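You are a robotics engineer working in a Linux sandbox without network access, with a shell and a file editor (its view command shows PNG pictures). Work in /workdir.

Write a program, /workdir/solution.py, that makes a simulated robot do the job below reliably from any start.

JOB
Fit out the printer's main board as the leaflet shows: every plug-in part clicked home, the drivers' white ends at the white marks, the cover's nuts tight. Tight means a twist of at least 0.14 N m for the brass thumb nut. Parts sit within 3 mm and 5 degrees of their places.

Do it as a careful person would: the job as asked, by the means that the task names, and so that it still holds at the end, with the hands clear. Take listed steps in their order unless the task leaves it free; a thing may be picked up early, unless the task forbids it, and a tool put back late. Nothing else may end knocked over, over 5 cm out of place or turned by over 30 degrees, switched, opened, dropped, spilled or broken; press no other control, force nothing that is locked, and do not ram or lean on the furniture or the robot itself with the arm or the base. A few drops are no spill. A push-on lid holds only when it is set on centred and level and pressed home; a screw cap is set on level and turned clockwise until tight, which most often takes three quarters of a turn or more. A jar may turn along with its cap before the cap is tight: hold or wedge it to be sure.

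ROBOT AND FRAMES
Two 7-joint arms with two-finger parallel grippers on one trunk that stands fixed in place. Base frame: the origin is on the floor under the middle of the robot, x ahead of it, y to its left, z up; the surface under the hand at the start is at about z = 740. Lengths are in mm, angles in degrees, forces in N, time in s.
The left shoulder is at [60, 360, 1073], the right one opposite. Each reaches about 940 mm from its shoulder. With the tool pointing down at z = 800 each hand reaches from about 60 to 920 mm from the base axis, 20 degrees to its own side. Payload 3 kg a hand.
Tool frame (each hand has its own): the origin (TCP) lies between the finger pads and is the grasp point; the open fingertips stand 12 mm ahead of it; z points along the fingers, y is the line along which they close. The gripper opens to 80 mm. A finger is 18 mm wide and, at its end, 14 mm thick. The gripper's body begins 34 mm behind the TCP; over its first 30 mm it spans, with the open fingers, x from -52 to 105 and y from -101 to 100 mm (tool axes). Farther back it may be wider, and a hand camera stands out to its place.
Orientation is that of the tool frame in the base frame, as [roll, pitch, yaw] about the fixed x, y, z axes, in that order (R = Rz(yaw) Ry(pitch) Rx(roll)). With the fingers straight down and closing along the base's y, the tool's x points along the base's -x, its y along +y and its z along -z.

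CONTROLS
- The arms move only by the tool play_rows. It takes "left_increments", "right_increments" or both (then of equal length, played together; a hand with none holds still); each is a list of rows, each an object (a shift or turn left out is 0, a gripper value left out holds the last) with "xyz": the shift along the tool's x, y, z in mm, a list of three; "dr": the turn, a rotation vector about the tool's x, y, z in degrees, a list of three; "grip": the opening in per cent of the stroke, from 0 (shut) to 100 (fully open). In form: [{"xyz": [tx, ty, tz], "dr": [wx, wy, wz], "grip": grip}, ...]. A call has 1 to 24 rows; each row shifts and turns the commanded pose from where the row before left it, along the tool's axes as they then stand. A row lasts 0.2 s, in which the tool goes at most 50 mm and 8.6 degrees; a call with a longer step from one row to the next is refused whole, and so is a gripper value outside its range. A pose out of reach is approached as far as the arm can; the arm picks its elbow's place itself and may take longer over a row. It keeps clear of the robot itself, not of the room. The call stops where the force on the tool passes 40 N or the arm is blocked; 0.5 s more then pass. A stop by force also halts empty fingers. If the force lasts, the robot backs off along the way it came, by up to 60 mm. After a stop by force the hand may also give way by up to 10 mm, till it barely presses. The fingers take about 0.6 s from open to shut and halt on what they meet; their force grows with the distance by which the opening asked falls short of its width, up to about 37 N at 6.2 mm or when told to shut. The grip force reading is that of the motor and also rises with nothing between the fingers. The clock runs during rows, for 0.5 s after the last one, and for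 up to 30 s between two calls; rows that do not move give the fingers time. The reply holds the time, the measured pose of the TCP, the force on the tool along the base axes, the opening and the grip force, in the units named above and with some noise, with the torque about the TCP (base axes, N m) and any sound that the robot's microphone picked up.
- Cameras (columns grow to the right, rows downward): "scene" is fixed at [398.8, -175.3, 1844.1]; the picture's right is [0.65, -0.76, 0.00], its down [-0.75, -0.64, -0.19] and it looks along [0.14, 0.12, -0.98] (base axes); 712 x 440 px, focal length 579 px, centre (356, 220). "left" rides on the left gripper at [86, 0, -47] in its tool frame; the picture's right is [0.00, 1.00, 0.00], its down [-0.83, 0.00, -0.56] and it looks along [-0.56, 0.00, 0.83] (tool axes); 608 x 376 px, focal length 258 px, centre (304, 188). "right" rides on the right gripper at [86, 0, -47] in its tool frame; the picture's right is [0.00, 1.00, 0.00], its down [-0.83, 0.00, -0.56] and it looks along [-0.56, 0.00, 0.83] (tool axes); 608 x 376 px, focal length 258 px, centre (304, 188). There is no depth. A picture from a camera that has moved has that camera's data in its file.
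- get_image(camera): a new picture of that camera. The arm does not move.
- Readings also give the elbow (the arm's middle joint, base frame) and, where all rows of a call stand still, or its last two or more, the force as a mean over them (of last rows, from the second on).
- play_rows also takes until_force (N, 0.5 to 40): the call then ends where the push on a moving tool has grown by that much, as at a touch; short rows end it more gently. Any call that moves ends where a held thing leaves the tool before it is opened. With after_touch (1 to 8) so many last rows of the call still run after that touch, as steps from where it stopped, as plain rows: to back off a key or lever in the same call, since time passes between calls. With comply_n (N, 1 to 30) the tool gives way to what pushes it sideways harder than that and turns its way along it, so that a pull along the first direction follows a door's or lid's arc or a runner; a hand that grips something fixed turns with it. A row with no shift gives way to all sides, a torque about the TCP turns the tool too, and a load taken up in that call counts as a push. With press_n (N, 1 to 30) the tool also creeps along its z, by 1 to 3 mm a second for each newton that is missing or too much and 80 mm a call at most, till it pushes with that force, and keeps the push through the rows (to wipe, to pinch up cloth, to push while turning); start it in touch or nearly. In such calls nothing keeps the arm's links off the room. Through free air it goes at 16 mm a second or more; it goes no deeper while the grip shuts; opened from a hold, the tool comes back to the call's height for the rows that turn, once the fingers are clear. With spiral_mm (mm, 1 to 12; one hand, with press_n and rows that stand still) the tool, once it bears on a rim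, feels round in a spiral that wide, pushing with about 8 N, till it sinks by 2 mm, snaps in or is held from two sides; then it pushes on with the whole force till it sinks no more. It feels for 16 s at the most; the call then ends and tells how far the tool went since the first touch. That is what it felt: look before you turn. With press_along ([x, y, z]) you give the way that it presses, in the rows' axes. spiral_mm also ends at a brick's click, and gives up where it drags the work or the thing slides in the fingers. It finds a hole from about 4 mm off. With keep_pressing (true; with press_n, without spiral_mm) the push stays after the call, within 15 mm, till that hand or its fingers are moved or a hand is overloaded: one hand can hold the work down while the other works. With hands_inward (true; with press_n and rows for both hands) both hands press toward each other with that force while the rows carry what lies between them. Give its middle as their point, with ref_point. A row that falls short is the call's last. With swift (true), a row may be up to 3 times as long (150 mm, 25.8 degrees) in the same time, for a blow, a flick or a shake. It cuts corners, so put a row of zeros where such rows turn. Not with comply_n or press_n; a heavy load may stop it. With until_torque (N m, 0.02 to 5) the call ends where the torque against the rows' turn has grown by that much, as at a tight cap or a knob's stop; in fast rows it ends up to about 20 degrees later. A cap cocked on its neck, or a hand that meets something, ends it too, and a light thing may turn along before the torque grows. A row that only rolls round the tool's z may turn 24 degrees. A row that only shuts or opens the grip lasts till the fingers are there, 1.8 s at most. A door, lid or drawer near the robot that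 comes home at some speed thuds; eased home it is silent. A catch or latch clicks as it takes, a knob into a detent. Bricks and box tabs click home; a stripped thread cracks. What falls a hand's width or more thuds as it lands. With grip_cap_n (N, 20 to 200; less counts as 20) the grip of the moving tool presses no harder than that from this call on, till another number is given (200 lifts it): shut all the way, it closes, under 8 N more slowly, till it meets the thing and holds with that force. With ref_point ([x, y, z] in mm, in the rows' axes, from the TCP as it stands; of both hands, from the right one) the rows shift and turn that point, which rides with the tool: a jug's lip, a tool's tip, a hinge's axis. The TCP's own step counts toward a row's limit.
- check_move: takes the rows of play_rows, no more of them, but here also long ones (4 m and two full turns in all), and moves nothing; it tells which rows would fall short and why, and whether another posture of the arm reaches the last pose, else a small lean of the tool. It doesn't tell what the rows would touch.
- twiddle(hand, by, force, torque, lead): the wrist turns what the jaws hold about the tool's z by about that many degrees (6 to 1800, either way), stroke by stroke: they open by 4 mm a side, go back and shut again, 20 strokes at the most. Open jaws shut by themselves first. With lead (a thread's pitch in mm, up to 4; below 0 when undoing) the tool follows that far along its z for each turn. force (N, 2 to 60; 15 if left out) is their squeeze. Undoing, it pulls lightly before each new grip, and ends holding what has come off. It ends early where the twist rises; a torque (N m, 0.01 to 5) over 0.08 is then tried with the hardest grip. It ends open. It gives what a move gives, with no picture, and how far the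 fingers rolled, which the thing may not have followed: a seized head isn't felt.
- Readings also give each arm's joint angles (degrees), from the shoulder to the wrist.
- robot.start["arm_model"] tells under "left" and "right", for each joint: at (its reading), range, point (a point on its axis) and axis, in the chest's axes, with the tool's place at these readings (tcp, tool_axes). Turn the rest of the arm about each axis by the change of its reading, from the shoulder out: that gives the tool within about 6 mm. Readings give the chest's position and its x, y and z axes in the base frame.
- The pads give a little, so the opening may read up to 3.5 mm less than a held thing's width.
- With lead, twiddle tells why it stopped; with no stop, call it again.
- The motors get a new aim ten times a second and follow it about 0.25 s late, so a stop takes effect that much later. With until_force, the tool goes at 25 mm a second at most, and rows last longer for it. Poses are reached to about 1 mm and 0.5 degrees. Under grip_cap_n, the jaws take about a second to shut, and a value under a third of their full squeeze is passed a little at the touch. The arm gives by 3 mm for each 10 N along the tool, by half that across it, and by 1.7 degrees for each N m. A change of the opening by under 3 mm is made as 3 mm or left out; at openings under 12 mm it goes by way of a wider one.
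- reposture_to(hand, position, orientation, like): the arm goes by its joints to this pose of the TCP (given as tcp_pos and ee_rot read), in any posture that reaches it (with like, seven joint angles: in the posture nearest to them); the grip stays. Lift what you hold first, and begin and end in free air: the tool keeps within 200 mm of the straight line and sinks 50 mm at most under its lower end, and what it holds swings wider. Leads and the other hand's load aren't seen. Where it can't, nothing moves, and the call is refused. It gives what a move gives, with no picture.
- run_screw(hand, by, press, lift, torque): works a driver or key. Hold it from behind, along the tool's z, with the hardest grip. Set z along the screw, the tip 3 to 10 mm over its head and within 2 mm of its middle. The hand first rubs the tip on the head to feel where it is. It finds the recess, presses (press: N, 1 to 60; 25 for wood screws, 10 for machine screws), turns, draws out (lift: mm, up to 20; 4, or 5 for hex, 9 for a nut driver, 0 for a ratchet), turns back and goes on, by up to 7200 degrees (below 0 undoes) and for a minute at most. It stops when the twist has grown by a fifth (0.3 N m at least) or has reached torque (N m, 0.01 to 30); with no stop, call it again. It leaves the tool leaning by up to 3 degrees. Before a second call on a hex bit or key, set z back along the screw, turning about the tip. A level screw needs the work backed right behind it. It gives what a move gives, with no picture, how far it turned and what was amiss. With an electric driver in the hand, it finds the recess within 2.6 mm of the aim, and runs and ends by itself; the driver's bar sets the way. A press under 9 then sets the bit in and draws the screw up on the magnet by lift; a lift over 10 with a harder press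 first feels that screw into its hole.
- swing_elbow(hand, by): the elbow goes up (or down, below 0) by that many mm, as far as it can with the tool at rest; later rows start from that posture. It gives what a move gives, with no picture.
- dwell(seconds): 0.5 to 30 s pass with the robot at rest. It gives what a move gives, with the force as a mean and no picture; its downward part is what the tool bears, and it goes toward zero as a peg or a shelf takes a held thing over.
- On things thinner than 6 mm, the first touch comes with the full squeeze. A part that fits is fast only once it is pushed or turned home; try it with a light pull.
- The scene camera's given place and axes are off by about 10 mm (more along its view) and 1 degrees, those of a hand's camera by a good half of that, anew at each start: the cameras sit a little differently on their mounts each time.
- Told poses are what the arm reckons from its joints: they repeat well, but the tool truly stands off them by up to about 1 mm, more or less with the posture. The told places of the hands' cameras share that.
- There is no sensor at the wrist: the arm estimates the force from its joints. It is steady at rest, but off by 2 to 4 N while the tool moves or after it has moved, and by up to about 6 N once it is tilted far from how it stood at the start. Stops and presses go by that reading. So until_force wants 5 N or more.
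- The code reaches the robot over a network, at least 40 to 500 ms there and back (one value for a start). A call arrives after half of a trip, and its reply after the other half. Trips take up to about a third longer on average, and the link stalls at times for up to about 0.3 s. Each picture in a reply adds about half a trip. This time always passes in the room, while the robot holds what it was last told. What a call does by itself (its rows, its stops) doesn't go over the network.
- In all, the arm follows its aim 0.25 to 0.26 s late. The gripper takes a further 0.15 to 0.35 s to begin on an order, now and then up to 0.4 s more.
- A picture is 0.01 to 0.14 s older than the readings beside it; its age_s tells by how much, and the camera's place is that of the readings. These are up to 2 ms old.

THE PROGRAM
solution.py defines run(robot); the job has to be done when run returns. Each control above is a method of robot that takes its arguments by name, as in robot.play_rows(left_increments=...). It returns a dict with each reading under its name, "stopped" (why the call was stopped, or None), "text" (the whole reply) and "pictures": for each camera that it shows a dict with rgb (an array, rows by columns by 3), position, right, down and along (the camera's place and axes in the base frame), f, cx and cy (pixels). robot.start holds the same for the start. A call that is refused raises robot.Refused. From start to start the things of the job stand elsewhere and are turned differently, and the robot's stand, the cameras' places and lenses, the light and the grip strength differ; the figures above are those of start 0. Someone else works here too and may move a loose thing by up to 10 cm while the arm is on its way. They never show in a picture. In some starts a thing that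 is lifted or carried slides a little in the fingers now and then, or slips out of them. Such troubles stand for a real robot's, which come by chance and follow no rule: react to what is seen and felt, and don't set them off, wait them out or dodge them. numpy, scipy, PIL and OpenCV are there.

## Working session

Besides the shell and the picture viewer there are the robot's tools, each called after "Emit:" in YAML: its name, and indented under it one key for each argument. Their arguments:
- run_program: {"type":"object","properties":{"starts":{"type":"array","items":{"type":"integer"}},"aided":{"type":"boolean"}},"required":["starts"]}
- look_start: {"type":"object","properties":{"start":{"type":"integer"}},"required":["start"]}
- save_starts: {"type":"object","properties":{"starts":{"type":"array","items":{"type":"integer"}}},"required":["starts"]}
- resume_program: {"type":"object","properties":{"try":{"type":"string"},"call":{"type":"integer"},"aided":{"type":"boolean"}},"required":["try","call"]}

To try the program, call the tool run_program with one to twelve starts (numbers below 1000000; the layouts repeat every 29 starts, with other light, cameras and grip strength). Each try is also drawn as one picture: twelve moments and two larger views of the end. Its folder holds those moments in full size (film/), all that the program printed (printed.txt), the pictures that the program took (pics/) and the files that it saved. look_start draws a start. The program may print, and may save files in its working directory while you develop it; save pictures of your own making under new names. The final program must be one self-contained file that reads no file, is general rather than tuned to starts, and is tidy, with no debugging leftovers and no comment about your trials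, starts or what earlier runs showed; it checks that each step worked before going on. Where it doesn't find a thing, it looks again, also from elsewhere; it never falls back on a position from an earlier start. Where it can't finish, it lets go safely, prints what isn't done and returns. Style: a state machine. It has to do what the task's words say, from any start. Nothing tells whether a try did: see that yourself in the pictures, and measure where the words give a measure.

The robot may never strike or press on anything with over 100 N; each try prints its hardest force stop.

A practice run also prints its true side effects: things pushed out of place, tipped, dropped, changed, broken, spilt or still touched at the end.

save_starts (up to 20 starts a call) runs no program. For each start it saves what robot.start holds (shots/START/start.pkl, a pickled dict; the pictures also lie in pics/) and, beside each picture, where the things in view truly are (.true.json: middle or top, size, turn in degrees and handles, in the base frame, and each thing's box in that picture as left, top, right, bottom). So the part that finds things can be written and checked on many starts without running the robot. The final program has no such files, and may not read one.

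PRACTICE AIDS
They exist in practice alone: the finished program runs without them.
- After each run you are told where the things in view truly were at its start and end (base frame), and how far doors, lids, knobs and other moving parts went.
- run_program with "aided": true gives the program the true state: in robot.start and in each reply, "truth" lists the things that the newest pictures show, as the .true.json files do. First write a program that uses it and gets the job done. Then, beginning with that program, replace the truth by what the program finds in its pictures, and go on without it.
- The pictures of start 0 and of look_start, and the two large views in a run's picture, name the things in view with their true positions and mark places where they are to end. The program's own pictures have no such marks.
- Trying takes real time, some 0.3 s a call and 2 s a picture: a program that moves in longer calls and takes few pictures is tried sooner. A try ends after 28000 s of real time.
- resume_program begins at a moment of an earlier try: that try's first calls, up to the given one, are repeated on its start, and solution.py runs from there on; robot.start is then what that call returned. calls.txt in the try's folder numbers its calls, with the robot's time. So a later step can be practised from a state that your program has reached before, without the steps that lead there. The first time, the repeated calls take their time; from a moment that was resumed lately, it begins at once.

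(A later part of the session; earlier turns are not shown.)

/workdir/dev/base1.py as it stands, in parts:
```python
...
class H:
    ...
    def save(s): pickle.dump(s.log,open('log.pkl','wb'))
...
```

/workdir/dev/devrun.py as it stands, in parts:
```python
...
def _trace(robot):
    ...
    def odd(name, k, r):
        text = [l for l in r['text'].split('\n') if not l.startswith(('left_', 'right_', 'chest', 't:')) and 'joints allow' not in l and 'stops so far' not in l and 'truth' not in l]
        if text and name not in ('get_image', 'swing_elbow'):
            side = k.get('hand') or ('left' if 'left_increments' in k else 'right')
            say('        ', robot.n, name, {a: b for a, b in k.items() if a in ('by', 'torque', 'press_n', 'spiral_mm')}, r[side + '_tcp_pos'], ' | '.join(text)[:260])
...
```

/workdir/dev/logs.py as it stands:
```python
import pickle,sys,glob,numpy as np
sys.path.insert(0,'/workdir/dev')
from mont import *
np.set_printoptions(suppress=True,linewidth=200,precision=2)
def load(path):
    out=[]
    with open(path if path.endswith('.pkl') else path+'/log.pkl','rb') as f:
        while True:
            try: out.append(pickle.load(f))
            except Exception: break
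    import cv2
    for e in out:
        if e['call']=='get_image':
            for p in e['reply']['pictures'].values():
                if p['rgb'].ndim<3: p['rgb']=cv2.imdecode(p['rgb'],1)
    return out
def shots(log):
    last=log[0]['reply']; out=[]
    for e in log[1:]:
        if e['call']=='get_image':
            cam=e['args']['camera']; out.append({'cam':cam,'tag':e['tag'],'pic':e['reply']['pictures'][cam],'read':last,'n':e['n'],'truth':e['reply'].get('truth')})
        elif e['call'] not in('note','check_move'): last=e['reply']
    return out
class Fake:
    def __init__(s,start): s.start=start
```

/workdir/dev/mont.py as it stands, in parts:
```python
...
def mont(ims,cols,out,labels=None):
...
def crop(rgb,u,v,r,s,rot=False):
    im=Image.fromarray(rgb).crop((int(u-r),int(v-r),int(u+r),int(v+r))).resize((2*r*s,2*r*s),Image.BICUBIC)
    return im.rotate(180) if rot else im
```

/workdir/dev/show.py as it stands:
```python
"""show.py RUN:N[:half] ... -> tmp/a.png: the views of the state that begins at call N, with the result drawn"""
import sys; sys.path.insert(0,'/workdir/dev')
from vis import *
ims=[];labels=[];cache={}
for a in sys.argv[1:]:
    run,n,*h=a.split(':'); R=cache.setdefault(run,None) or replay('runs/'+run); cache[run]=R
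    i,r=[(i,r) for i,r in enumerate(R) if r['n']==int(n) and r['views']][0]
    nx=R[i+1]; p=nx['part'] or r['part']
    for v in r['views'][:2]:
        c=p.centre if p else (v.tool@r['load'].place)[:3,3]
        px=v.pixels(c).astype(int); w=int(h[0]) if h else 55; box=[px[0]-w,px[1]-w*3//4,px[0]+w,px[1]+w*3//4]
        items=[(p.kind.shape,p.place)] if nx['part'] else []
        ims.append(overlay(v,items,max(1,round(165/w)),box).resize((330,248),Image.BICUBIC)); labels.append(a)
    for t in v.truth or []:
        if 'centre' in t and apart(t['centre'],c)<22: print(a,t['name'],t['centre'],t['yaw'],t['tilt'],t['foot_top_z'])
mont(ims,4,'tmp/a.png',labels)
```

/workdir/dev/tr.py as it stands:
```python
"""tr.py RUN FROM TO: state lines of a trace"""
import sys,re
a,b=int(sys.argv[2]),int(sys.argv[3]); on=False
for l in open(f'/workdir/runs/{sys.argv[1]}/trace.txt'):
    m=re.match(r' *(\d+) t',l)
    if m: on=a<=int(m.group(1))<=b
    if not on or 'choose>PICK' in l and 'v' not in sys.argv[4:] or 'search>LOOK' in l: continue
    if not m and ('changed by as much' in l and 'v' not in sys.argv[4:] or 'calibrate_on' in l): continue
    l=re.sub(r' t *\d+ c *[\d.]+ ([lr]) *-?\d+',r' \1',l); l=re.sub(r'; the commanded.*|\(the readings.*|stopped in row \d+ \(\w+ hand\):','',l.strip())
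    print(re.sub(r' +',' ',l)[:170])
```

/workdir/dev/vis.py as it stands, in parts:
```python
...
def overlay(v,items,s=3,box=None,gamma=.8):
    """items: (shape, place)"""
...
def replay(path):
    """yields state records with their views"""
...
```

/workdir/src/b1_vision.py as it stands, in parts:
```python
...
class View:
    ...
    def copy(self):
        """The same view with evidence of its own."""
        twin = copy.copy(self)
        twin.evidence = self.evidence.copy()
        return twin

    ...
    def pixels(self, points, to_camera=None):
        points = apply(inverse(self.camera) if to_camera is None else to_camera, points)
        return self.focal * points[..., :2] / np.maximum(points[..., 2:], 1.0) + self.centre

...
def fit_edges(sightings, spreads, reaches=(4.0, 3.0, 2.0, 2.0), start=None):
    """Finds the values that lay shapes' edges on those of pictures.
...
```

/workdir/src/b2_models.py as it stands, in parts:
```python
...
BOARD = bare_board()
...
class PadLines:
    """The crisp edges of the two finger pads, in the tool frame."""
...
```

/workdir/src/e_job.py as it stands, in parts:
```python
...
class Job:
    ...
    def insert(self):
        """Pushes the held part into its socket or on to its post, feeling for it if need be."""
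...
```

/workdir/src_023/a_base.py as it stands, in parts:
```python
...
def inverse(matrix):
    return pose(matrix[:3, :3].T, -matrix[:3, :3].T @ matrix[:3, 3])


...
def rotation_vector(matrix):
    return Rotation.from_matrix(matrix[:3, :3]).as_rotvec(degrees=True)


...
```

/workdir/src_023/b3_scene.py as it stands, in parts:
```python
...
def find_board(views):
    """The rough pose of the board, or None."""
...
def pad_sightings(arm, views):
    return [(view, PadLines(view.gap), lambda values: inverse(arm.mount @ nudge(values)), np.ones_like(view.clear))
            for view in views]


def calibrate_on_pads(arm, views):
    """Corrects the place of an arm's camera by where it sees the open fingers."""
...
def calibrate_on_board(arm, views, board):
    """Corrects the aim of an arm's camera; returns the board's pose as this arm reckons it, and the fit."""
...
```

View /workdir/tmp/a.png

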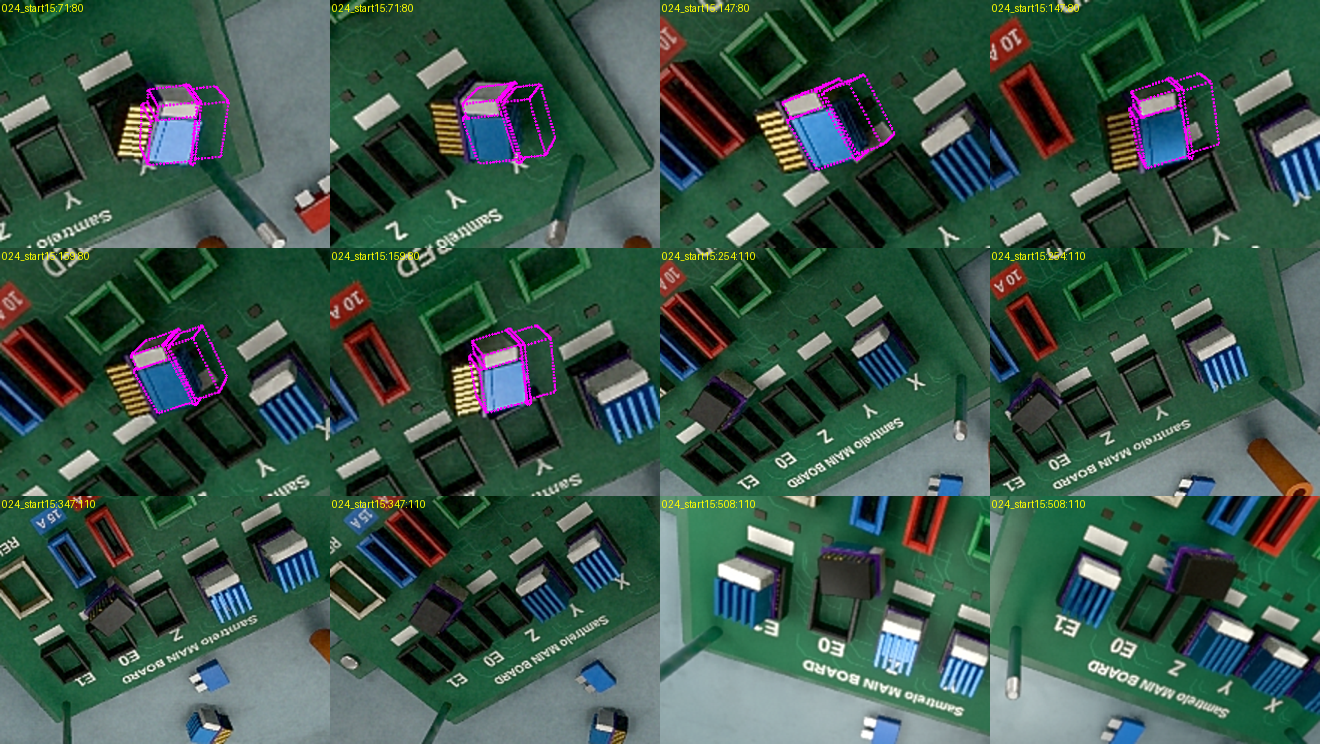

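```bash
cd /workdir && python dev/tr.py 024_start16 372 700 | grep -v "find_fitted\|check>CHOOSE$\|aim>INSERT\|pick>AIM\|insert>CHECK\|find_off" | cut -c1-150 | head -70
```

```text
378 play_rows {} [537.2, 0.6, 822.8] the held thing left the tool
372 l pick>SEARCH gap 0.0 held [-0.1 -0. 38.5] p0.0 s1.00 f0.00
378 l look>CHOOSE sleeve [537.9 0.3 739.3] y-8 t0 s0.91 f0.85
391 play_rows {} [604.8, -69.0, 872.0] heard: thud
390 l aim>SEARCH gap 0.0 held [-0.3 0. 38. ] p-0.0 s1.00 f0.00 seat [-50. 75.] board [0. 0. 0.]
393 l look>CHOOSE sleeve [596.5 -62.7 745.4] y128 t90 s1.00 f0.68
397 r choose>LOOK sleeve [613. -27. 759.] TO_SEAT o12 p-0
400 r look>CHOOSE sleeve [612.8 -26.9 739.8] y1 t0 s0.97 f0.91
420 r choose>LOOK sleeve [696. -21. 760.] TO_SEAT o12 p-0
420 r look>CHOOSE sleeve [695.2 -20.5 739.8] y1 t0 s0.96 f0.91
431 r aim>SEARCH gap 0.0 held [-0.4 -0. 37.9] p0.2 s1.00 f0.00 seat [-50. -75.] board [0. 0. 0.]
434 r look>CHOOSE sleeve [694.6 -21.3 739.8] y2 t0 s0.96 f0.92
445 r aim>SEARCH gap 0.0 held [ 0.1 -0. 38.2] p-0.1 s1.00 f0.00 seat [-50. -75.] board [0. 0. 0.]
448 r look>CHOOSE sleeve [ 664.5 -207.8 762. ] y99 t90 s0.76 f0.40
452 r choose>LOOK sleeve [ 790. -109. 766.] TO_SEAT o12 p-0
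452 r look>CHOOSE sleeve [ 807.7 -105.4 739.8] y0 t0 s0.98 f0.99
473 r choose>LOOK sleeve [585. -47. 746.] TO_OTHER_HAND o3 p-0
473 r look>CHOOSE sleeve [596.9 -62.6 745.8] y128 t90 s1.00 f0.99
483 play_rows {} [580.4, -42.9, 752.5] the force on the tool passed its limit at 40 N 
478 r pick>HAND_OVER gap 11.6 held [14.1 0. 6.7] p-90.0 s1.00 f0.00
485 l hand_over>AIM gap 11.6 held [-0.7 0. 37.3] p0.4 s1.00 f0.00
501 play_rows {} [496.3, 4.2, 905.6] heard: thud | the held thing left the tool
500 l aim>SEARCH gap 0.0 held [-0.7 0. 37.3] p0.4 s1.00 f0.00 seat [-50. 75.] board [0. 0. 0.]
501 l look>CHOOSE
505 r choose>LOOK sleeve [ 492. -113. 745.] TO_OTHER_HAND o12 p-0
508 r look>CHOOSE sleeve [ 493.6 -132.1 745.7] y95 t90 s1.00 f0.98
512 r pick>HAND_OVER gap 11.2 held [13.6 -0. 6.8] p-89.9 s1.00 f0.00
519 l hand_over>AIM gap 11.6 held [ 0.5 -0. 37.5] p-0.5 s1.00 f0.00
543 l choose>SURVEY
543 r survey>CHOOSE 6 parts ['[ 680.2 -169.7 755.5] y0 t0', '[ 680.3 -170. 756. ] y-0 t0']
563 r choose>LOOK sleeve [ 652. -188. 776.] TO_SEAT o12 p-0
563 r look>CHOOSE sleeve [ 662.9 -208.6 763.9] y101 t82 s0.82 f0.39
567 r choose>SURVEY
567 r survey>CHOOSE 5 parts ['[ 680.2 -169.7 755.5] y0 t0', '[ 680.3 -170. 756. ] y-0 t0']
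585 r choose>LOOK sleeve [ 652. -189. 776.] TO_SEAT o12 p-0
585 r look>CHOOSE sleeve [ 657.9 -207.8 769.1] y86 t96 s0.75 f0.34
589 r pick>LOOK
591 r look>CHOOSE sleeve [ 660.6 -213.9 768.6] y96 t86 s0.71 f0.39
603 play_rows {} [654.1, -208.2, 827.8] heard: pop
595 r pick>SET_DOWN gap 21.1 held [ 4.7 0.1 14.3] p-82.1 s1.00 f0.00
603 r set_down>CHOOSE
607 l choose>LOOK sleeve [483. -7. 746.] TO_OTHER_HAND o12 p-0
610 l look>CHOOSE
614 l choose>SURVEY
614 r survey>CHOOSE 7 parts ['[ 680.2 -169.7 755.5] y0 t0', '[ 680.3 -170. 756. ] y-0 t0']
633 r choose>LOOK
633 r look>CHOOSE sleeve [ 653.1 -212.2 770.5] y35 t101 s0.98 f0.67
637 r choose>SURVEY
637 r survey>CHOOSE 6 parts ['[ 680.2 -169.7 755.5] y0 t0', '[ 680.3 -170. 756. ] y-0 t0']
659 r choose>LOOK
659 r look>CHOOSE sleeve [ 653.4 -212.1 770.8] y35 t101 s0.97 f0.65
663 r choose>SURVEY
663 r survey>CHOOSE 7 parts ['[ 680.2 -169.7 755.5] y0 t0', '[ 680.3 -170. 756. ] y-0 t0']
685 r choose>LOOK
685 r look>CHOOSE sleeve [ 653.2 -212.1 770.4] y35 t101 s0.98 f0.66
689 r choose>SURVEY
689 r survey>FINISH 7 parts ['[ 680.2 -169.7 755.5] y0 t0', '[ 680.3 -170. 756. ] y-0 t0']
689 r finish>END
```

```bash
cd /workdir && python dev/tr.py 024_start17 560 1020 | grep -v "find_fitted\|check>CHOOSE$\|aim>INSERT\|pick>AIM\|insert>CHECK\|find_off\|twiddle\|choose>LOOK" | cut -c1-170 | head -70
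```

```text
573 r look>CHOOSE sleeve [ 883.2 -120.3 745.1] y101 t90 s0.98 f0.89
583 play_rows {} [870.5, -104.2, 769.5] the right forearm leant on something, up to 40 N | hardest press of base, trunk or arm so far: 37 N | the arm was blocked (forearm
584 play_rows {} [870.0, -104.1, 815.9] hardest press of base, trunk or arm so far: 37 N
577 r pick>LOOK
585 play_rows {} [795.0, -169.0, 848.1] hardest press of base, trunk or arm so far: 37 N
586 play_rows {} [809.2, -179.7, 846.8] hardest press of base, trunk or arm so far: 37 N
588 play_rows {} [776.7, -75.1, 847.2] hardest press of base, trunk or arm so far: 37 N
584 r look>CHOOSE sleeve [ 882.6 -120.8 745.1] y101 t90 s1.00 f0.92
590 play_rows {} [779.7, -116.9, 849.5] hardest press of base, trunk or arm so far: 37 N
591 play_rows {} [867.7, -103.2, 800.7] hardest press of base, trunk or arm so far: 37 N
593 play_rows {} [867.9, -103.1, 770.4] the right forearm leant on something, up to 9 N | hardest press of base, trunk or arm so far: 37 N
594 play_rows {} [869.5, -103.8, 771.3] the right forearm leant on something, up to 24 N | hardest press of base, trunk or arm so far: 37 N | the arm was blocked
595 play_rows {} [869.9, -103.8, 815.7] hardest press of base, trunk or arm so far: 37 N
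589 r pick>LOOK
596 play_rows {} [771.6, -93.5, 847.2] hardest press of base, trunk or arm so far: 37 N
597 play_rows {} [776.6, -75.7, 847.1] hardest press of base, trunk or arm so far: 37 N
599 play_rows {} [809.3, -180.3, 847.1] hardest press of base, trunk or arm so far: 37 N
595 r look>CHOOSE sleeve [ 882.8 -120.6 745.1] y101 t90 s0.99 f0.91
601 play_rows {} [788.1, -142.1, 848.9] hardest press of base, trunk or arm so far: 37 N
602 play_rows {} [867.4, -102.4, 800.0] hardest press of base, trunk or arm so far: 37 N
604 play_rows {} [868.1, -102.3, 770.6] the right forearm leant on something, up to 5 N | hardest press of base, trunk or arm so far: 37 N
605 play_rows {} [867.8, -103.4, 771.1] the right forearm leant on something, up to 11 N | hardest press of base, trunk or arm so far: 37 N
606 play_rows {} [869.2, -104.7, 771.0] the right forearm leant on something, up to 20 N | hardest press of base, trunk or arm so far: 37 N | the arm was blocked
607 play_rows {} [869.8, -104.6, 815.8] the right forearm leant on something, up to 4 N | hardest press of base, trunk or arm so far: 37 N
600 r pick>LOOK
608 play_rows {} [795.9, -169.2, 847.3] hardest press of base, trunk or arm so far: 37 N
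609 play_rows {} [810.2, -180.8, 846.9] hardest press of base, trunk or arm so far: 37 N
611 play_rows {} [776.3, -75.6, 846.8] hardest press of base, trunk or arm so far: 37 N
607 r look>CHOOSE sleeve [ 883.2 -120.4 745.1] y102 t90 s0.98 f0.94
613 play_rows {} [779.7, -117.9, 847.8] hardest press of base, trunk or arm so far: 37 N
614 play_rows {} [868.3, -103.0, 799.4] hardest press of base, trunk or arm so far: 37 N
616 play_rows {} [868.8, -102.8, 771.0] the right forearm leant on something, up to 5 N | hardest press of base, trunk or arm so far: 37 N
617 play_rows {} [868.7, -102.6, 771.4] the right forearm leant on something, up to 10 N | hardest press of base, trunk or arm so far: 37 N
618 play_rows {} [867.7, -103.6, 771.7] the right forearm leant on something, up to 13 N | hardest press of base, trunk or arm so far: 37 N
619 play_rows {} [868.9, -103.1, 772.9] the right forearm leant on something, up to 22 N | hardest press of base, trunk or arm so far: 37 N | the arm was blocked (forearm
620 play_rows {} [869.1, -103.4, 816.4] the right forearm leant on something, up to 8 N | hardest press of base, trunk or arm so far: 37 N
612 r pick>LOOK
621 play_rows {} [772.2, -93.4, 848.1] hardest press of base, trunk or arm so far: 37 N
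622 play_rows {} [777.1, -75.9, 847.1] hardest press of base, trunk or arm so far: 37 N
624 play_rows {} [809.8, -181.0, 846.7] hardest press of base, trunk or arm so far: 37 N
620 r look>CHOOSE sleeve [ 883.2 -120.4 745.1] y101 t90 s0.99 f0.91
626 play_rows {} [876.9, -101.8, 804.0] hardest press of base, trunk or arm so far: 37 N
628 play_rows {} [875.8, -102.0, 770.7] hardest press of base, trunk or arm so far: 37 N
629 play_rows {} [875.7, -101.9, 770.7] hardest press of base, trunk or arm so far: 37 N
630 play_rows {} [876.1, -101.4, 771.5] hardest press of base, trunk or arm so far: 37 N
631 play_rows {} [875.9, -101.6, 761.2] hardest press of base, trunk or arm so far: 37 N
632 play_rows {} [875.9, -101.6, 761.2] hardest press of base, trunk or arm so far: 37 N
633 play_rows {} [876.0, -101.9, 805.5] hardest press of base, trunk or arm so far: 37 N
625 r pick>SET_DOWN gap 39.5 held [ 4.7 -19.9 14.5] p158.5 s1.00 f0.00
634 play_rows {} [480.4, -19.8, 780.8] hardest press of base, trunk or arm so far: 37 N
635 play_rows {} [480.1, -20.1, 760.6] hardest press of base, trunk or arm so far: 37 N
636 play_rows {} [480.1, -20.2, 760.6] hardest press of base, trunk or arm so far: 37 N
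637 play_rows {} [479.7, -20.4, 805.4] hardest press of base, trunk or arm so far: 37 N
633 r set_down>CHOOSE
638 play_rows {} [534.2, -45.9, 847.4] hardest press of base, trunk or arm so far: 37 N
640 play_rows {} [464.2, 39.9, 847.7] hardest press of base, trunk or arm so far: 37 N
637 r look>CHOOSE sleeve [483.1 -40.3 745.2] y110 t90 s0.99 f0.93
642 play_rows {} [477.9, -27.2, 796.8] hardest press of base, trunk or arm so far: 37 N
644 play_rows {} [478.4, -27.3, 767.6] hardest press of base, trunk or arm so far: 37 N
645 play_rows {} [478.5, -27.5, 752.2] hardest press of base, trunk or arm so far: 37 N
646 play_rows {} [478.5, -27.5, 752.2] hardest press of base, trunk or arm so far: 37 N
647 play_rows {} [478.5, -27.1, 797.2] hardest press of base, trunk or arm so far: 37 N
641 r pick>HAND_OVER gap 11.5 held [13.5 -0. 7. ] p-90.0 s1.00 f0.00
648 play_rows {} [470.5, -0.3, 900.1] hardest press of base, trunk or arm so far: 37 N
649 play_rows {} [470.9, 64.0, 955.3] hardest press of base, trunk or arm so far: 37 N
651 play_rows {} [471.1, 40.3, 930.4] hardest press of base, trunk or arm so far: 37 N
653 play_rows {} [470.6, 32.0, 923.0] hardest press of base, trunk or arm so far: 37 N
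654 play_rows {} [470.8, 22.5, 913.0] hardest press of base, trunk or arm so far: 37 N
655 play_rows {} [470.8, 22.6, 913.0] hardest press of base, trunk or arm so far: 37 N
656 play_rows {} [470.3, -0.2, 899.9] hardest press of base, trunk or arm so far: 37 N
```

```bash
cd /workdir && sed -i "s/and 'stops so far' not in l/and 'so far' not in l/" dev/devrun.py && sed -i "s/^    if not on or/    if not m and re.search(r'\\\\] hardest press[^|]*\$',l.strip()): continue\n    l=re.sub(r'\\\\| hardest press[^|]*N','',l)\n    if not on or/" dev/tr.py && python dev/tr.py 024_start17 660 1020 | grep -v "find_fitted\|check>CHOOSE$\|aim>INSERT\|pick>AIM\|insert>CHECK\|find_off\|twiddle\|choose>LOOK\|choose>SURV" | cut -c1-130 | head -60; python dev/calls.py 024_start17 581 583 j | cut -c1-330;  python dev/show.py 024_start16:448:80 024_start16:591:80 024_start16:633:80 024_start17:573:160
```

```text
672 r look>CHOOSE cover [ 762.6 -325.5 739.2] y13 t0 s0.75 f0.83
692 l look>CHOOSE nut [643.1 154.9 739.4] y-2 t0 s0.94 f0.88
709 play_rows {'press_n': 10.0, 'spiral_mm': 4} [629.7, 5.9, 819.1] the left tool went since the first touch: [-1.0, 0.3, -0.6] | 
708 l insert>SCREW off [-0.5 0.1 4.7]
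709 l screw>CHECK tight True
725 l look>CHOOSE nut [730. 270.4 739.4] y-7 t0 s0.93 f0.84
737 l aim>SEARCH gap 0.0 held [ 0.2 -0. 16.3] p0.1 s1.00 f0.00 seat [50. 75.] board [0. 0. 0.]
740 l look>CHOOSE nut [730.5 5.5 803.3] y-90 t0 s0.91 f0.82
744 l pick>INSERT gap 18.3 held [-0.7 -0. 15.5] p0.3 s1.00 f0.00
751 play_rows {'press_n': 10.0, 'spiral_mm': 4} [729.7, 5.4, 819.2] the left tool went since the first touch: [-0.1, 0.0, -0.1] | 
750 l insert>SCREW off [0.1 0.1 4.4]
751 l screw>CHECK tight True
765 l look>CHOOSE nut [692. 105.8 739.4] y-4 t0 s0.93 f0.81
777 play_rows {} [671.8, 22.8, 851.0] heard: thud
776 l aim>SEARCH gap 0.0 held [-0.7 -0. 15.6] p0.1 s1.00 f0.00 seat [-50. -75.] board [0. 0. 0.]
779 l look>CHOOSE
783 r survey>CHOOSE 2 parts ['[680.6 -69.5 755.6] y0 t0', '[680. -69.8 755.3] y0 t0']
805 l look>CHOOSE nut [452.4 154.5 749. ] y57 t90 s0.97 f0.70
809 l pick>HAND_OVER gap 18.3 held [-1.1 -0. 6.5] p-90.1 s1.00 f0.00
829 play_rows {} [469.0, 78.4, 978.7] left hand out of reach, approached as far as the arm can: row 6 (row 6: joint 5, 6 at its en
830 play_rows {} [496.8, 287.5, 963.8] left hand out of reach, approached as far as the arm can: row 11 (row 11: joint 6, 7 at its
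816 r hand_over>AIM gap 17.2 held [-0.1 0. 23.6] p0.4 s1.00 f0.00
832 r aim>SET_DOWN gap 17.2 held [-0.1 0. 23.6] p0.4 s1.00 f0.00 seat [-50. -75.] board [0. 0. 0.]
832 r set_down>CHOOSE
836 r look>CHOOSE nut [479.3 -19.6 739.1] y6 t0 s0.97 f0.77
852 play_rows {'press_n': 10.0, 'spiral_mm': 4} [730.2, -144.8, 818.9] the right tool went since the first touch: [0.1, -0.2, -0.8
851 r insert>SCREW off [-0.1 0. 4.6]
852 r screw>CHECK tight True
872 l look>CHOOSE nut [729.5 152.9 739.4] y-1 t0 s0.93 f0.80
883 l aim>SEARCH gap 0.0 held [ 0.4 0. 15.9] p-0.1 s1.00 f0.00 seat [-50. -75.] board [0. 0. 0.]
886 l look>CHOOSE
890 r survey>CHOOSE 1 parts ['[680.6 -69.5 755.6] y0 t0', '[680. -69.8 755.3] y0 t0']
909 r look>CHOOSE
913 r survey>CHOOSE 1 parts ['[680.6 -69.5 755.6] y0 t0', '[680. -69.8 755.3] y0 t0']
931 r look>CHOOSE
935 r survey>CHOOSE 1 parts ['[680.6 -69.5 755.6] y0 t0', '[680. -69.8 755.3] y0 t0']
957 r look>CHOOSE
961 r survey>CHOOSE 1 parts ['[680.6 -69.5 755.6] y0 t0', '[680. -69.8 755.3] y0 t0']
983 r look>CHOOSE
987 r survey>CHOOSE 1 parts ['[680.6 -69.5 755.6] y0 t0', '[680. -69.8 755.3] y0 t0']
1009 r look>CHOOSE
1013 r survey>FINISH 0 parts ['[680.6 -69.5 755.6] y0 t0', '[680. -69.8 755.3] y0 t0']
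1013 r finish>END
581 r 3 [-19.1   0.2  22.5]   t 1231.2 [868.4, -102.9, 771.6] [179.8, -40.2, 11.7] F [0.2, -1.1, -1.5] g 51.9 [4.6, 73.6, 16.2, 60.0, -60.5, 12.1, -132.0] 
582 r 2 [-0.7  0.2  0.5]   t 1232.5 [868.2, -102.9, 770.5] [179.8, -40.2, 11.7] F [0.3, -1.6, -1.2] g 51.9 [4.7, 73.8, 16.2, 59.9, -60.5, 12.0, -132.0] 
583 r 2 [-9.9  0.  11.8]  {'until_force': 10} t 1233.9 [870.5, -104.2, 769.5] [179.8, -40.1, 11.7] F [0.1, -2.4, -0.3] g 51.9 [4.5, 74.4, 16.6, 59.1, -60.1, 12.3, -132.9] the right forearm leant on something, up to 40 N | hardest press of base, trunk or arm so far: 37 N | stopped in row 1 (right hand): the arm was blocked (forea
024_start16:448:80 spacer sleeve [652.0, -194.0, 783.0] 169.0 73 [769.0, 797.0]
024_start16:448:80 red fuse [652.0, -173.0, 765.0] -90.0 1 [756.0, 775.0]
024_start16:448:80 blue fuse [652.0, -192.0, 765.0] -89.0 1 [756.0, 775.0]
024_start16:591:80 spacer sleeve [652.0, -194.0, 783.0] 169.0 73 [769.0, 797.0]
024_start16:591:80 blue fuse [652.0, -192.0, 765.0] -89.0 1 [756.0, 775.0]
024_start16:633:80 spacer sleeve [669.0, -201.0, 766.0] 76.0 77 [755.0, 778.0]
024_start16:633:80 blue fuse [652.0, -192.0, 765.0] -89.0 1 [756.0, 775.0]
024_start17:573:160 spacer sleeve [879.0, -101.0, 746.0] -168.0 90 [738.0, 754.0]
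```

View /workdir/tmp/a.png

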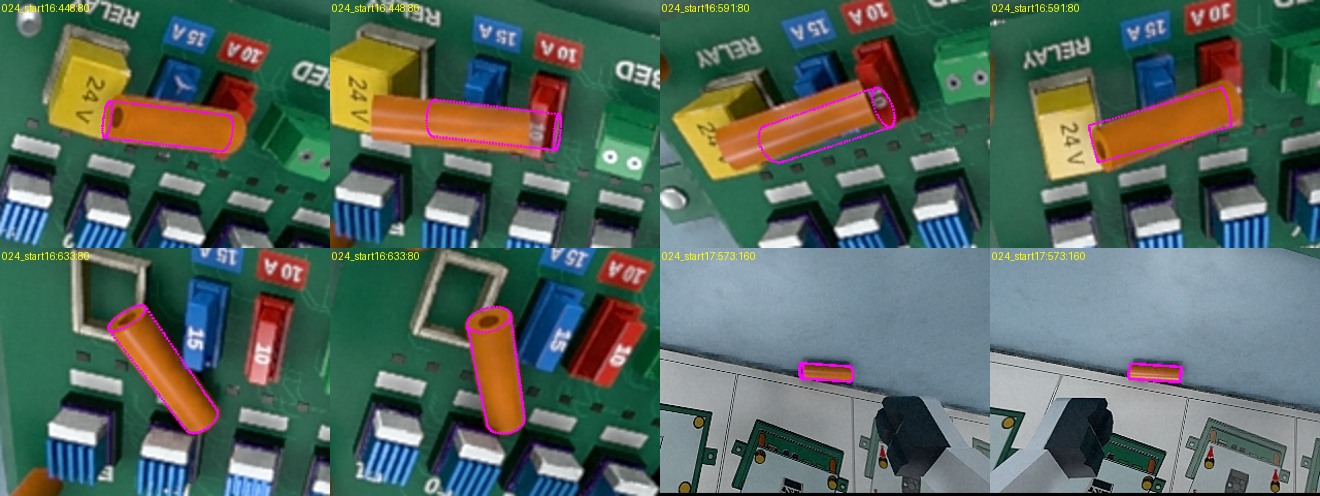

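```bash
cd /workdir && grep -n "calibrate" runs/024_start18/trace.txt | cut -c1-150; python dev/tr.py 024_start18 230 590 | grep -v "find_fitted\|check>CHOOSE$\|aim>INSERT\|pick>AIM\|insert>CHECK\|find_off\|twiddle\|choose>SURV" | cut -c1-120 | head -48; echo; python dev/tr.py 024_start19 130 480 | grep -v "find_fitted\|check>CHOOSE$\|find_off\|twiddle\|choose>\|survey>" | cut -c1-130 | head -40
```

```text
1:         calibrate_on_board 9 views fit 0.16
2:   0 t  60 c 6.8 r  44 calibrate>CALIBRATE 
3:         calibrate_on_board 10 views fit 0.15
4:  40 t 132 c 7.0 r  41 calibrate>CALIBRATE 
5:         calibrate_on_board 9 views fit 0.15
6:  79 t 204 c 5.6 r  44 calibrate>CALIBRATE 
7:         calibrate_on_board 10 views fit 0.69
8:         calibrate_on_board 8 views fit 0.66
9: 120 t 324 c15.6 l  42 calibrate>CHOOSE 17 parts ['[ 630.1 -119.6  755.8] y0 t0', '[ 630.1 -119.8  756. ] y0 t0']
231 l look>CHOOSE driver [458.4 99.3 739.6] y151 t0 s0.86 f0.53
235 l pick>LOOK
238 l look>CHOOSE
243 l choose>LOOK driver [444. 175. 755.] TO_SEAT o12 p-0
243 l look>CHOOSE driver [443.7 175.7 739.6] y151 t0 s0.86 f0.59
255 l aim>SEARCH gap 0.0 held [-0.4 0.4 22.6] p-0.2 s1.00 f0.00 seat [20. 28.] board [0. 0. 0.]
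258 l look>CHOOSE
262 r survey>CHOOSE 17 parts ['[ 630.1 -119.6 755.8] y0 t0', '[ 630.1 -119.8 756. ] y0 t0']
281 r choose>LOOK driver [450. -39. 755.] TO_SEAT o12 p-0
281 r look>CHOOSE driver [450. -38.5 739.9] y-111 t0 s0.90 f0.74
299 play_rows {'press_n': 25.0} [650.0, -147.0, 777.7] heard: snap
302 l choose>LOOK driver [533. 9. 755.] TO_SEAT o12 p-0
305 l look>CHOOSE driver [532.7 8.7 739.6] y-87 t0 s0.92 f0.71
323 play_rows {'press_n': 25.0} [649.7, -92.2, 778.3] heard: snap
326 r choose>LOOK driver [799. -70. 755.] ASIDE o8 p40
329 r look>CHOOSE driver [803. -54.4 746.4] y-96 t96 s0.70 f0.65
333 r choose>LOOK sleeve [791. -32. 760.] ASIDE o12 p-14
333 r look>CHOOSE sleeve [790.5 -32.3 739.9] y2 t0 s0.98 f0.98
337 r pick>SET_DOWN gap 11.6 held [ 7.9 -0. 36.2] p-14.0 s1.00 f0.00
343 r set_down>CHOOSE
347 r choose>LOOK driver [798. -70. 750.] ASIDE o12 p-14
347 r look>CHOOSE driver [816.2 -70.1 747.3] y171 t90 s0.55 f0.43
351 r pick>SET_DOWN gap 24.7 held [-18.6 -0.4 11.8] p75.9 s1.00 f0.00
359 r set_down>CHOOSE
363 l choose>LOOK driver [506. 32. 747.] TO_OTHER_HAND o8 p-0
366 l look>CHOOSE driver [508.1 42.5 745.6] y-95 t92 s0.63 f0.52
378 play_rows {} [507.7, 39.6, 752.4] the force on the tool passed its limit at 40 N 
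370 l pick>LOOK
379 l look>CHOOSE driver [505.8 28.1 734.9] y85 t0 s0.55 f0.35
383 l pick>SET_DOWN gap 19.7 held [ 2.3 0. 19.9] p-7.5 s1.00 f0.00
389 l set_down>CHOOSE
393 r choose>LOOK driver [500. 30. 755.] TO_SEAT o12 p0
396 r look>CHOOSE driver [494.2 37.6 749.7] y-65 t90 s0.53 f0.38
400 l choose>LOOK driver [501. 24. 750.] TO_OTHER_HAND o12 p-0
403 l look>CHOOSE driver [493.2 36.7 749.5] y-60 t90 s0.46 f0.41
415 play_rows {} [494.4, 33.9, 752.2] the force on the tool passed its limit at 40 N 
407 l pick>LOOK
416 l look>CHOOSE driver [490.5 35.1 745.6] y-61 t92 s0.58 f0.51
425 play_rows {} [491.6, 31.7, 752.4] the force on the tool passed its limit at 40 N 
420 l pick>LOOK
428 l look>CHOOSE driver [486. 33. 749.4] y-60 t90 s0.49 f0.41
432 l pick>LOOK
439 l look>CHOOSE driver [485. 31.5 745.4] y-59 t91 s0.60 f0.48
449 play_rows {} [486.8, 28.6, 752.3] the force on the tool passed its limit at 40 N 
443 l pick>LOOK
450 l look>CHOOSE driver [480.8 29.3 749.5] y-61 t90 s0.47 f0.40
454 l pick>LOOK
462 l look>CHOOSE driver [478.9 27.1 749.5] y-60 t90 s0.50 f0.41

130 l aim>SEARCH gap 0.0 held [ 0.2 0.4 23.2] p0.1 s1.00 f0.00 seat [20. 28.] board [0. 0. 0.]
133 l look>CHOOSE driver [645.5 -88.7 755.7] y-89 t0 s0.61 f0.38
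137 l pick>AIM gap 19.9 held [-0.8 0.4 24.2] p-0.2 s1.00 f0.00
145 l aim>INSERT gap 19.9 held [-0.8 -0.2 24.9] p-0.2 s0.57 f0.44 seat [20. 28.] board [ 0.3 -0.1 -0. ]
153 play_rows {'press_n': 25.0, 'spiral_mm': 4} [649.1, -89.9, 778.4] the left tool went since the first touch: [-0.4, 2.8, -1.7] 
151 l insert>AIM off [-1. 1.3 25.6]
154 l aim>INSERT gap 19.9 held [-0.8 -0.5 25.2] p-0.2 s0.55 f0.48 seat [20. 28.] board [ 0.1 -0. -0. ]
161 play_rows {'press_n': 25.0} [649.8, -93.3, 776.1] the force on the tool passed its limit at 40 N 
162 play_rows {'press_n': 25.0, 'spiral_mm': 4} [650.3, -91.3, 775.9] the left tool went since the first touch: [0.4, 1.9, 0.0]
160 l insert>AIM off [ 0. -3. 20.9]
163 l aim>SET_DOWN gap 19.6 held [ 7.9 -0.7 22.9] p-28.4 s0.58 f0.58 seat [20. 28.] board [ 0.2 -0.3 0. ]
165 l set_down>CHOOSE
172 r look>CHOOSE driver [430. -10.6 735.7] y-92 t0 s0.44 f0.38
176 r pick>AIM gap 19.6 held [-1. -0.4 22.1] p3.1 s1.00 f0.00
182 r aim>INSERT gap 19.6 held [-1. -0.7 22.3] p3.1 s-0.02 f0.23 seat [ 20. -56.] board [ 0.4 -0.4 -0. ]
188 play_rows {'press_n': 25.0, 'spiral_mm': 4} [647.9, -185.5, 778.0] the right tool went since the first touch: [-2.3, -10.2, -0
186 r insert>AIM off [-2.8 -9.5 26.1]
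189 r aim>SEARCH gap 0.0 held [-1. -0.7 22.3] p3.1 s-0.02 f0.23 seat [ 20. -56.] board [0. 0. 0.]
192 r look>CHOOSE
218 r look>CHOOSE
225 l look>CHOOSE driver [689.2 316.7 739.5] y82 t0 s0.90 f0.71
229 l pick>AIM gap 18.2 held [ 0.3 0.4 23.1] p-0.2 s1.00 f0.00
237 l aim>INSERT gap 18.2 held [ 0.3 0.2 22.1] p-0.2 s0.89 f0.53 seat [20. 28.] board [ 0.2 0.1 -0. ]
245 play_rows {'press_n': 25.0} [649.5, -92.2, 778.0] heard: snap
244 l insert>CHECK off [-0.1 0.1 0.2]
267 r look>CHOOSE
274 l look>CHOOSE driver [518. 13.2 739.5] y63 t0 s0.90 f0.67
278 l pick>SET_DOWN gap 14.0 held [ 0.4 0. 20.7] p0.2 s1.00 f0.00
286 l set_down>CHOOSE
290 l look>CHOOSE driver [465. 30.1 739.4] y50 t0 s0.88 f0.66
294 l pick>AIM gap 18.2 held [-0.2 0.4 23.2] p-0.2 s1.00 f0.00
301 l aim>SEARCH gap 0.0 held [-0.2 0.4 23.2] p-0.2 s1.00 f0.00 seat [20. 0.] board [0. 0. 0.]
304 l look>CHOOSE driver [ 628.1 -103.6 755.7] y-74 t0 s0.84 f0.64
308 l pick>SET_DOWN gap 13.4 held [ 3.9 -0. 27.2] p0.0 s1.00 f0.00
314 l set_down>CHOOSE
321 r look>CHOOSE
347 r look>CHOOSE
354 l look>CHOOSE driver [462.6 29.4 739.5] y-50 t0 s0.86 f0.70
358 l pick>AIM gap 18.2 held [ 0.8 0.4 23. ] p-0.2 s1.00 f0.00
364 l aim>INSERT gap 18.2 held [ 0.8 0.4 22.4] p-0.2 s0.88 f0.48 seat [20. 0.] board [ 0.1 -0.1 -0. ]
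```

```bash
cd /workdir && python dev/tr.py 024_start19 368 480 | grep -v "find_fitted\|check>CHOOSE$\|find_off\|twiddle\|choose>\|survey>" | cut -c1-130 | tail -16; python dev/show.py 024_start18:403:50 024_start18:347:60 024_start19:133:60 024_start19:172:50; python - <<'E'
import sys; sys.path.insert(0,'/workdir/dev')
from vis import *
R=replay('runs/024_start18'); r=R[0]
a=Image.open('tmp/a.png'); vs=r['views'][:8]
for arm in r['arms']: pass
b=find_board(vs); print(b.round(1))
ims=[overlay(v,[(BOARD,b)],1,[0,0,608,376]).resize((440,272)) for v in (vs[2],vs[6],r['views'][9])]
W=Image.new('RGB',(1320,a.height+272)); W.paste(a,(0,0))
for k,i in enumerate(ims): W.paste(i,(440*k,a.height))
W.save('tmp/a.png')
E
```

```text
436 l aim>INSERT gap 18.2 held [-0.1 0.1 22.2] p-0.0 s0.84 f0.50 seat [ 20. -28.] board [ 0.1 0.2 -0. ]
443 play_rows {'press_n': 25.0, 'spiral_mm': 4} [648.5, -147.9, 789.1] the left tool went since the first touch: [-1.6, 2.9, 0.7]
441 l insert>AIM off [-0. 2.7 36. ]
444 l aim>INSERT gap 18.2 held [-0.1 0.1 22.1] p-0.0 s0.83 f0.47 seat [ 20. -28.] board [-0. 0. -0.]
451 play_rows {'press_n': 25.0, 'spiral_mm': 4} [652.9, -154.2, 789.7] the left tool went since the first touch: [2.5, -3.3, 1.2]
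449 l insert>AIM off [ 2.5 -6. 36.9]
452 l aim>INSERT gap 18.2 held [-0.1 0.1 22.1] p-0.0 s0.84 f0.49 seat [ 20. -28.] board [ 0. 0.1 -0. ]
458 play_rows {'press_n': 25.0, 'spiral_mm': 4} [652.3, -150.5, 788.9] the left tool went since the first touch: [0.3, -0.7, 0.5]
456 l insert>AIM off [ 1.5 -1.3 36.2]
459 l aim>INSERT gap 18.2 held [-0.1 0.1 22.1] p-0.0 s0.85 f0.52 seat [ 20. -28.] board [0.4 0.3 0. ]
465 play_rows {'press_n': 25.0, 'spiral_mm': 4} [647.9, -149.1, 787.8] the left tool went since the first touch: [-3.6, 2.7, 0.6] 
463 l insert>AIM off [-0.9 -1.2 39.2]
466 l aim>INSERT gap 18.2 held [-0.1 0.2 22.1] p-0.0 s0.85 f0.53 seat [ 20. -28.] board [ 0. -0.3 0. ]
473 play_rows {'press_n': 25.0, 'spiral_mm': 4} [647.9, -147.9, 778.4] the left tool went since the first touch: [-2.9, 4.6, -7.5]
471 l insert>CHECK off [0.4 0.1 0.7]
476 l finish>END
024_start18:403:50 motor driver [501.0, 28.0, 748.0] -64.0 93 [739.0, 756.0]
024_start18:347:60 motor driver [803.0, -66.0, 748.0] -97.0 93 [739.0, 756.0]
024_start19:133:60 motor driver [648.0, -88.0, 772.0] -93.0 34 [757.0, 788.0]
024_start19:172:50 motor driver [430.0, -15.0, 748.0] 87.0 93 [739.0, 756.0]
[[   1.     0.     0.   629. ]
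 [   0.     1.     0.  -120. ]
 [   0.     0.     1.   756.2]
 [   0.     0.     0.     1. ]]
```

View /workdir/tmp/a.png

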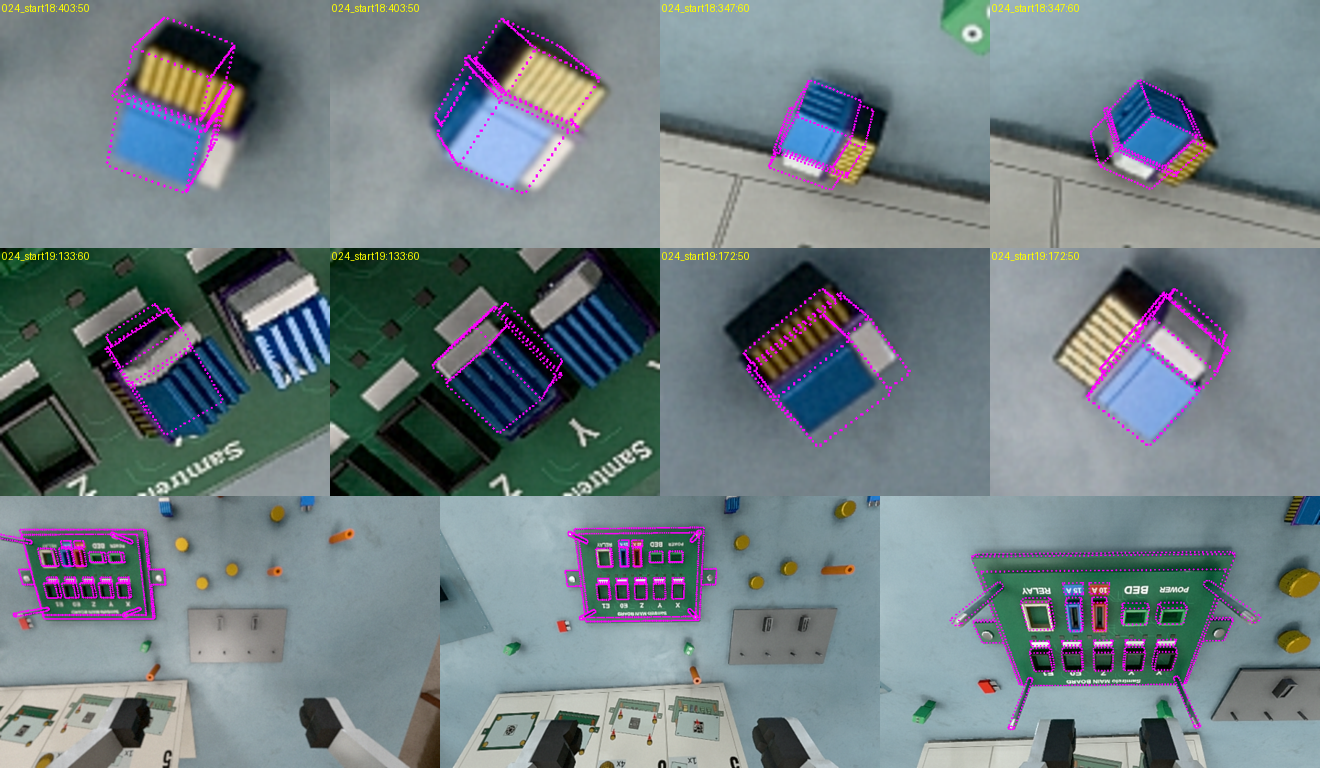

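```bash
cd /workdir && cat > tmp/cal.py <<'E'
import sys; sys.path.insert(0,'/workdir/dev')
from vis import *
R=replay('runs/024_start18'); r=R[0]; final=[a.mount.copy() for a in r['arms']]
for a,m in zip(r['arms'],r['mounts']): a.mount=m
def d(a,f): x=inverse(f)@a.mount; return x[:3,3].round(1),rotation_vector(x).round(2)
vs=r['views'][:8]
for a,f in zip(r['arms'],final):
    print(a.side,'told',*d(a,f)); calibrate_on_pads(a,[v for v in vs if v.arm is a]); print('  pads',*d(a,f))
b=find_board(vs); print(b.round(1))
a=r['arms'][1]; bv=r['views'][8:]
ims=[overlay(v,[(BOARD,b)],1,[0,0,608,376]).resize((440,272)) for v in (vs[2],vs[6],bv[1])]
b2,fit=calibrate_on_board(a,bv,b); print(b2.round(1),fit,*d(a,final[1]))
mont(ims,3,'tmp/a.png')
E
python tmp/cal.py
```

```text
left told [ 2.8  0.3 -1.5] [0.09 0.02 0.07]
  pads [-0.   0.1 -0.1] [0.09 0.02 0.01]
right told [  2.7   4.9 -12.5] [-0.14 -0.28 -0.46]
  pads [  0.   -2.2 -33.2] [-0.14 -0.28 -0.17]
[[   1.     0.     0.   626. ]
 [   0.     1.     0.  -123. ]
 [   0.     0.     1.   756.2]
 [   0.     0.     0.     1. ]]
[[   1.    -0.     0.   627.6]
 [   0.     1.     0.  -120.3]
 [   0.     0.     1.   763.6]
 [   0.     0.     0.     1. ]] 0.1612223982810974 [ -3.6  -1.4 -33.2] [ 0.12  1.05 -0.9 ]
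```

```bash
cd /workdir && cat > tmp/cal2.py <<'E'
import sys; sys.path.insert(0,'/workdir/dev')
from vis import *
R=replay('runs/024_start18'); r=R[0]; final=[a.mount.copy() for a in r['arms']]
a=r['arms'][1]; vs=[v for v in r['views'][:8] if v.arm is a]
def draw(v,rgb):
    im=Image.fromarray((255*(rgb/255)**.7).astype('uint8')).resize((1216,752),Image.BICUBIC); d=ImageDraw.Draw(im)
    for m,c in ((final[1],(0,255,0)),(bad,(255,0,255))):
        for u,w in (v.pixels(PadLines(v.gap).edges[0][::3],inverse(m))+.5)*2: d.ellipse([u-1,w-1,u+.5,w+.5],fill=c)
    return im.crop((200,400,1016,752))
a.mount=r['mounts'][1]; calibrate_on_pads(a,vs); bad=a.mount
mont([draw(vs[0],np.mean([v.rgb for v in vs],0)),draw(vs[0],vs[0].rgb)],1,'tmp/a.png')
for m in (bad,final[1]):
    a.mount=m; print(fit_edges(pad_sightings(a,vs),[2,2,2,.01,.01,.3],(3,2))[1])
E
python tmp/cal2.py
```

```text
0.2632490396499634
0.8627985715866089
```

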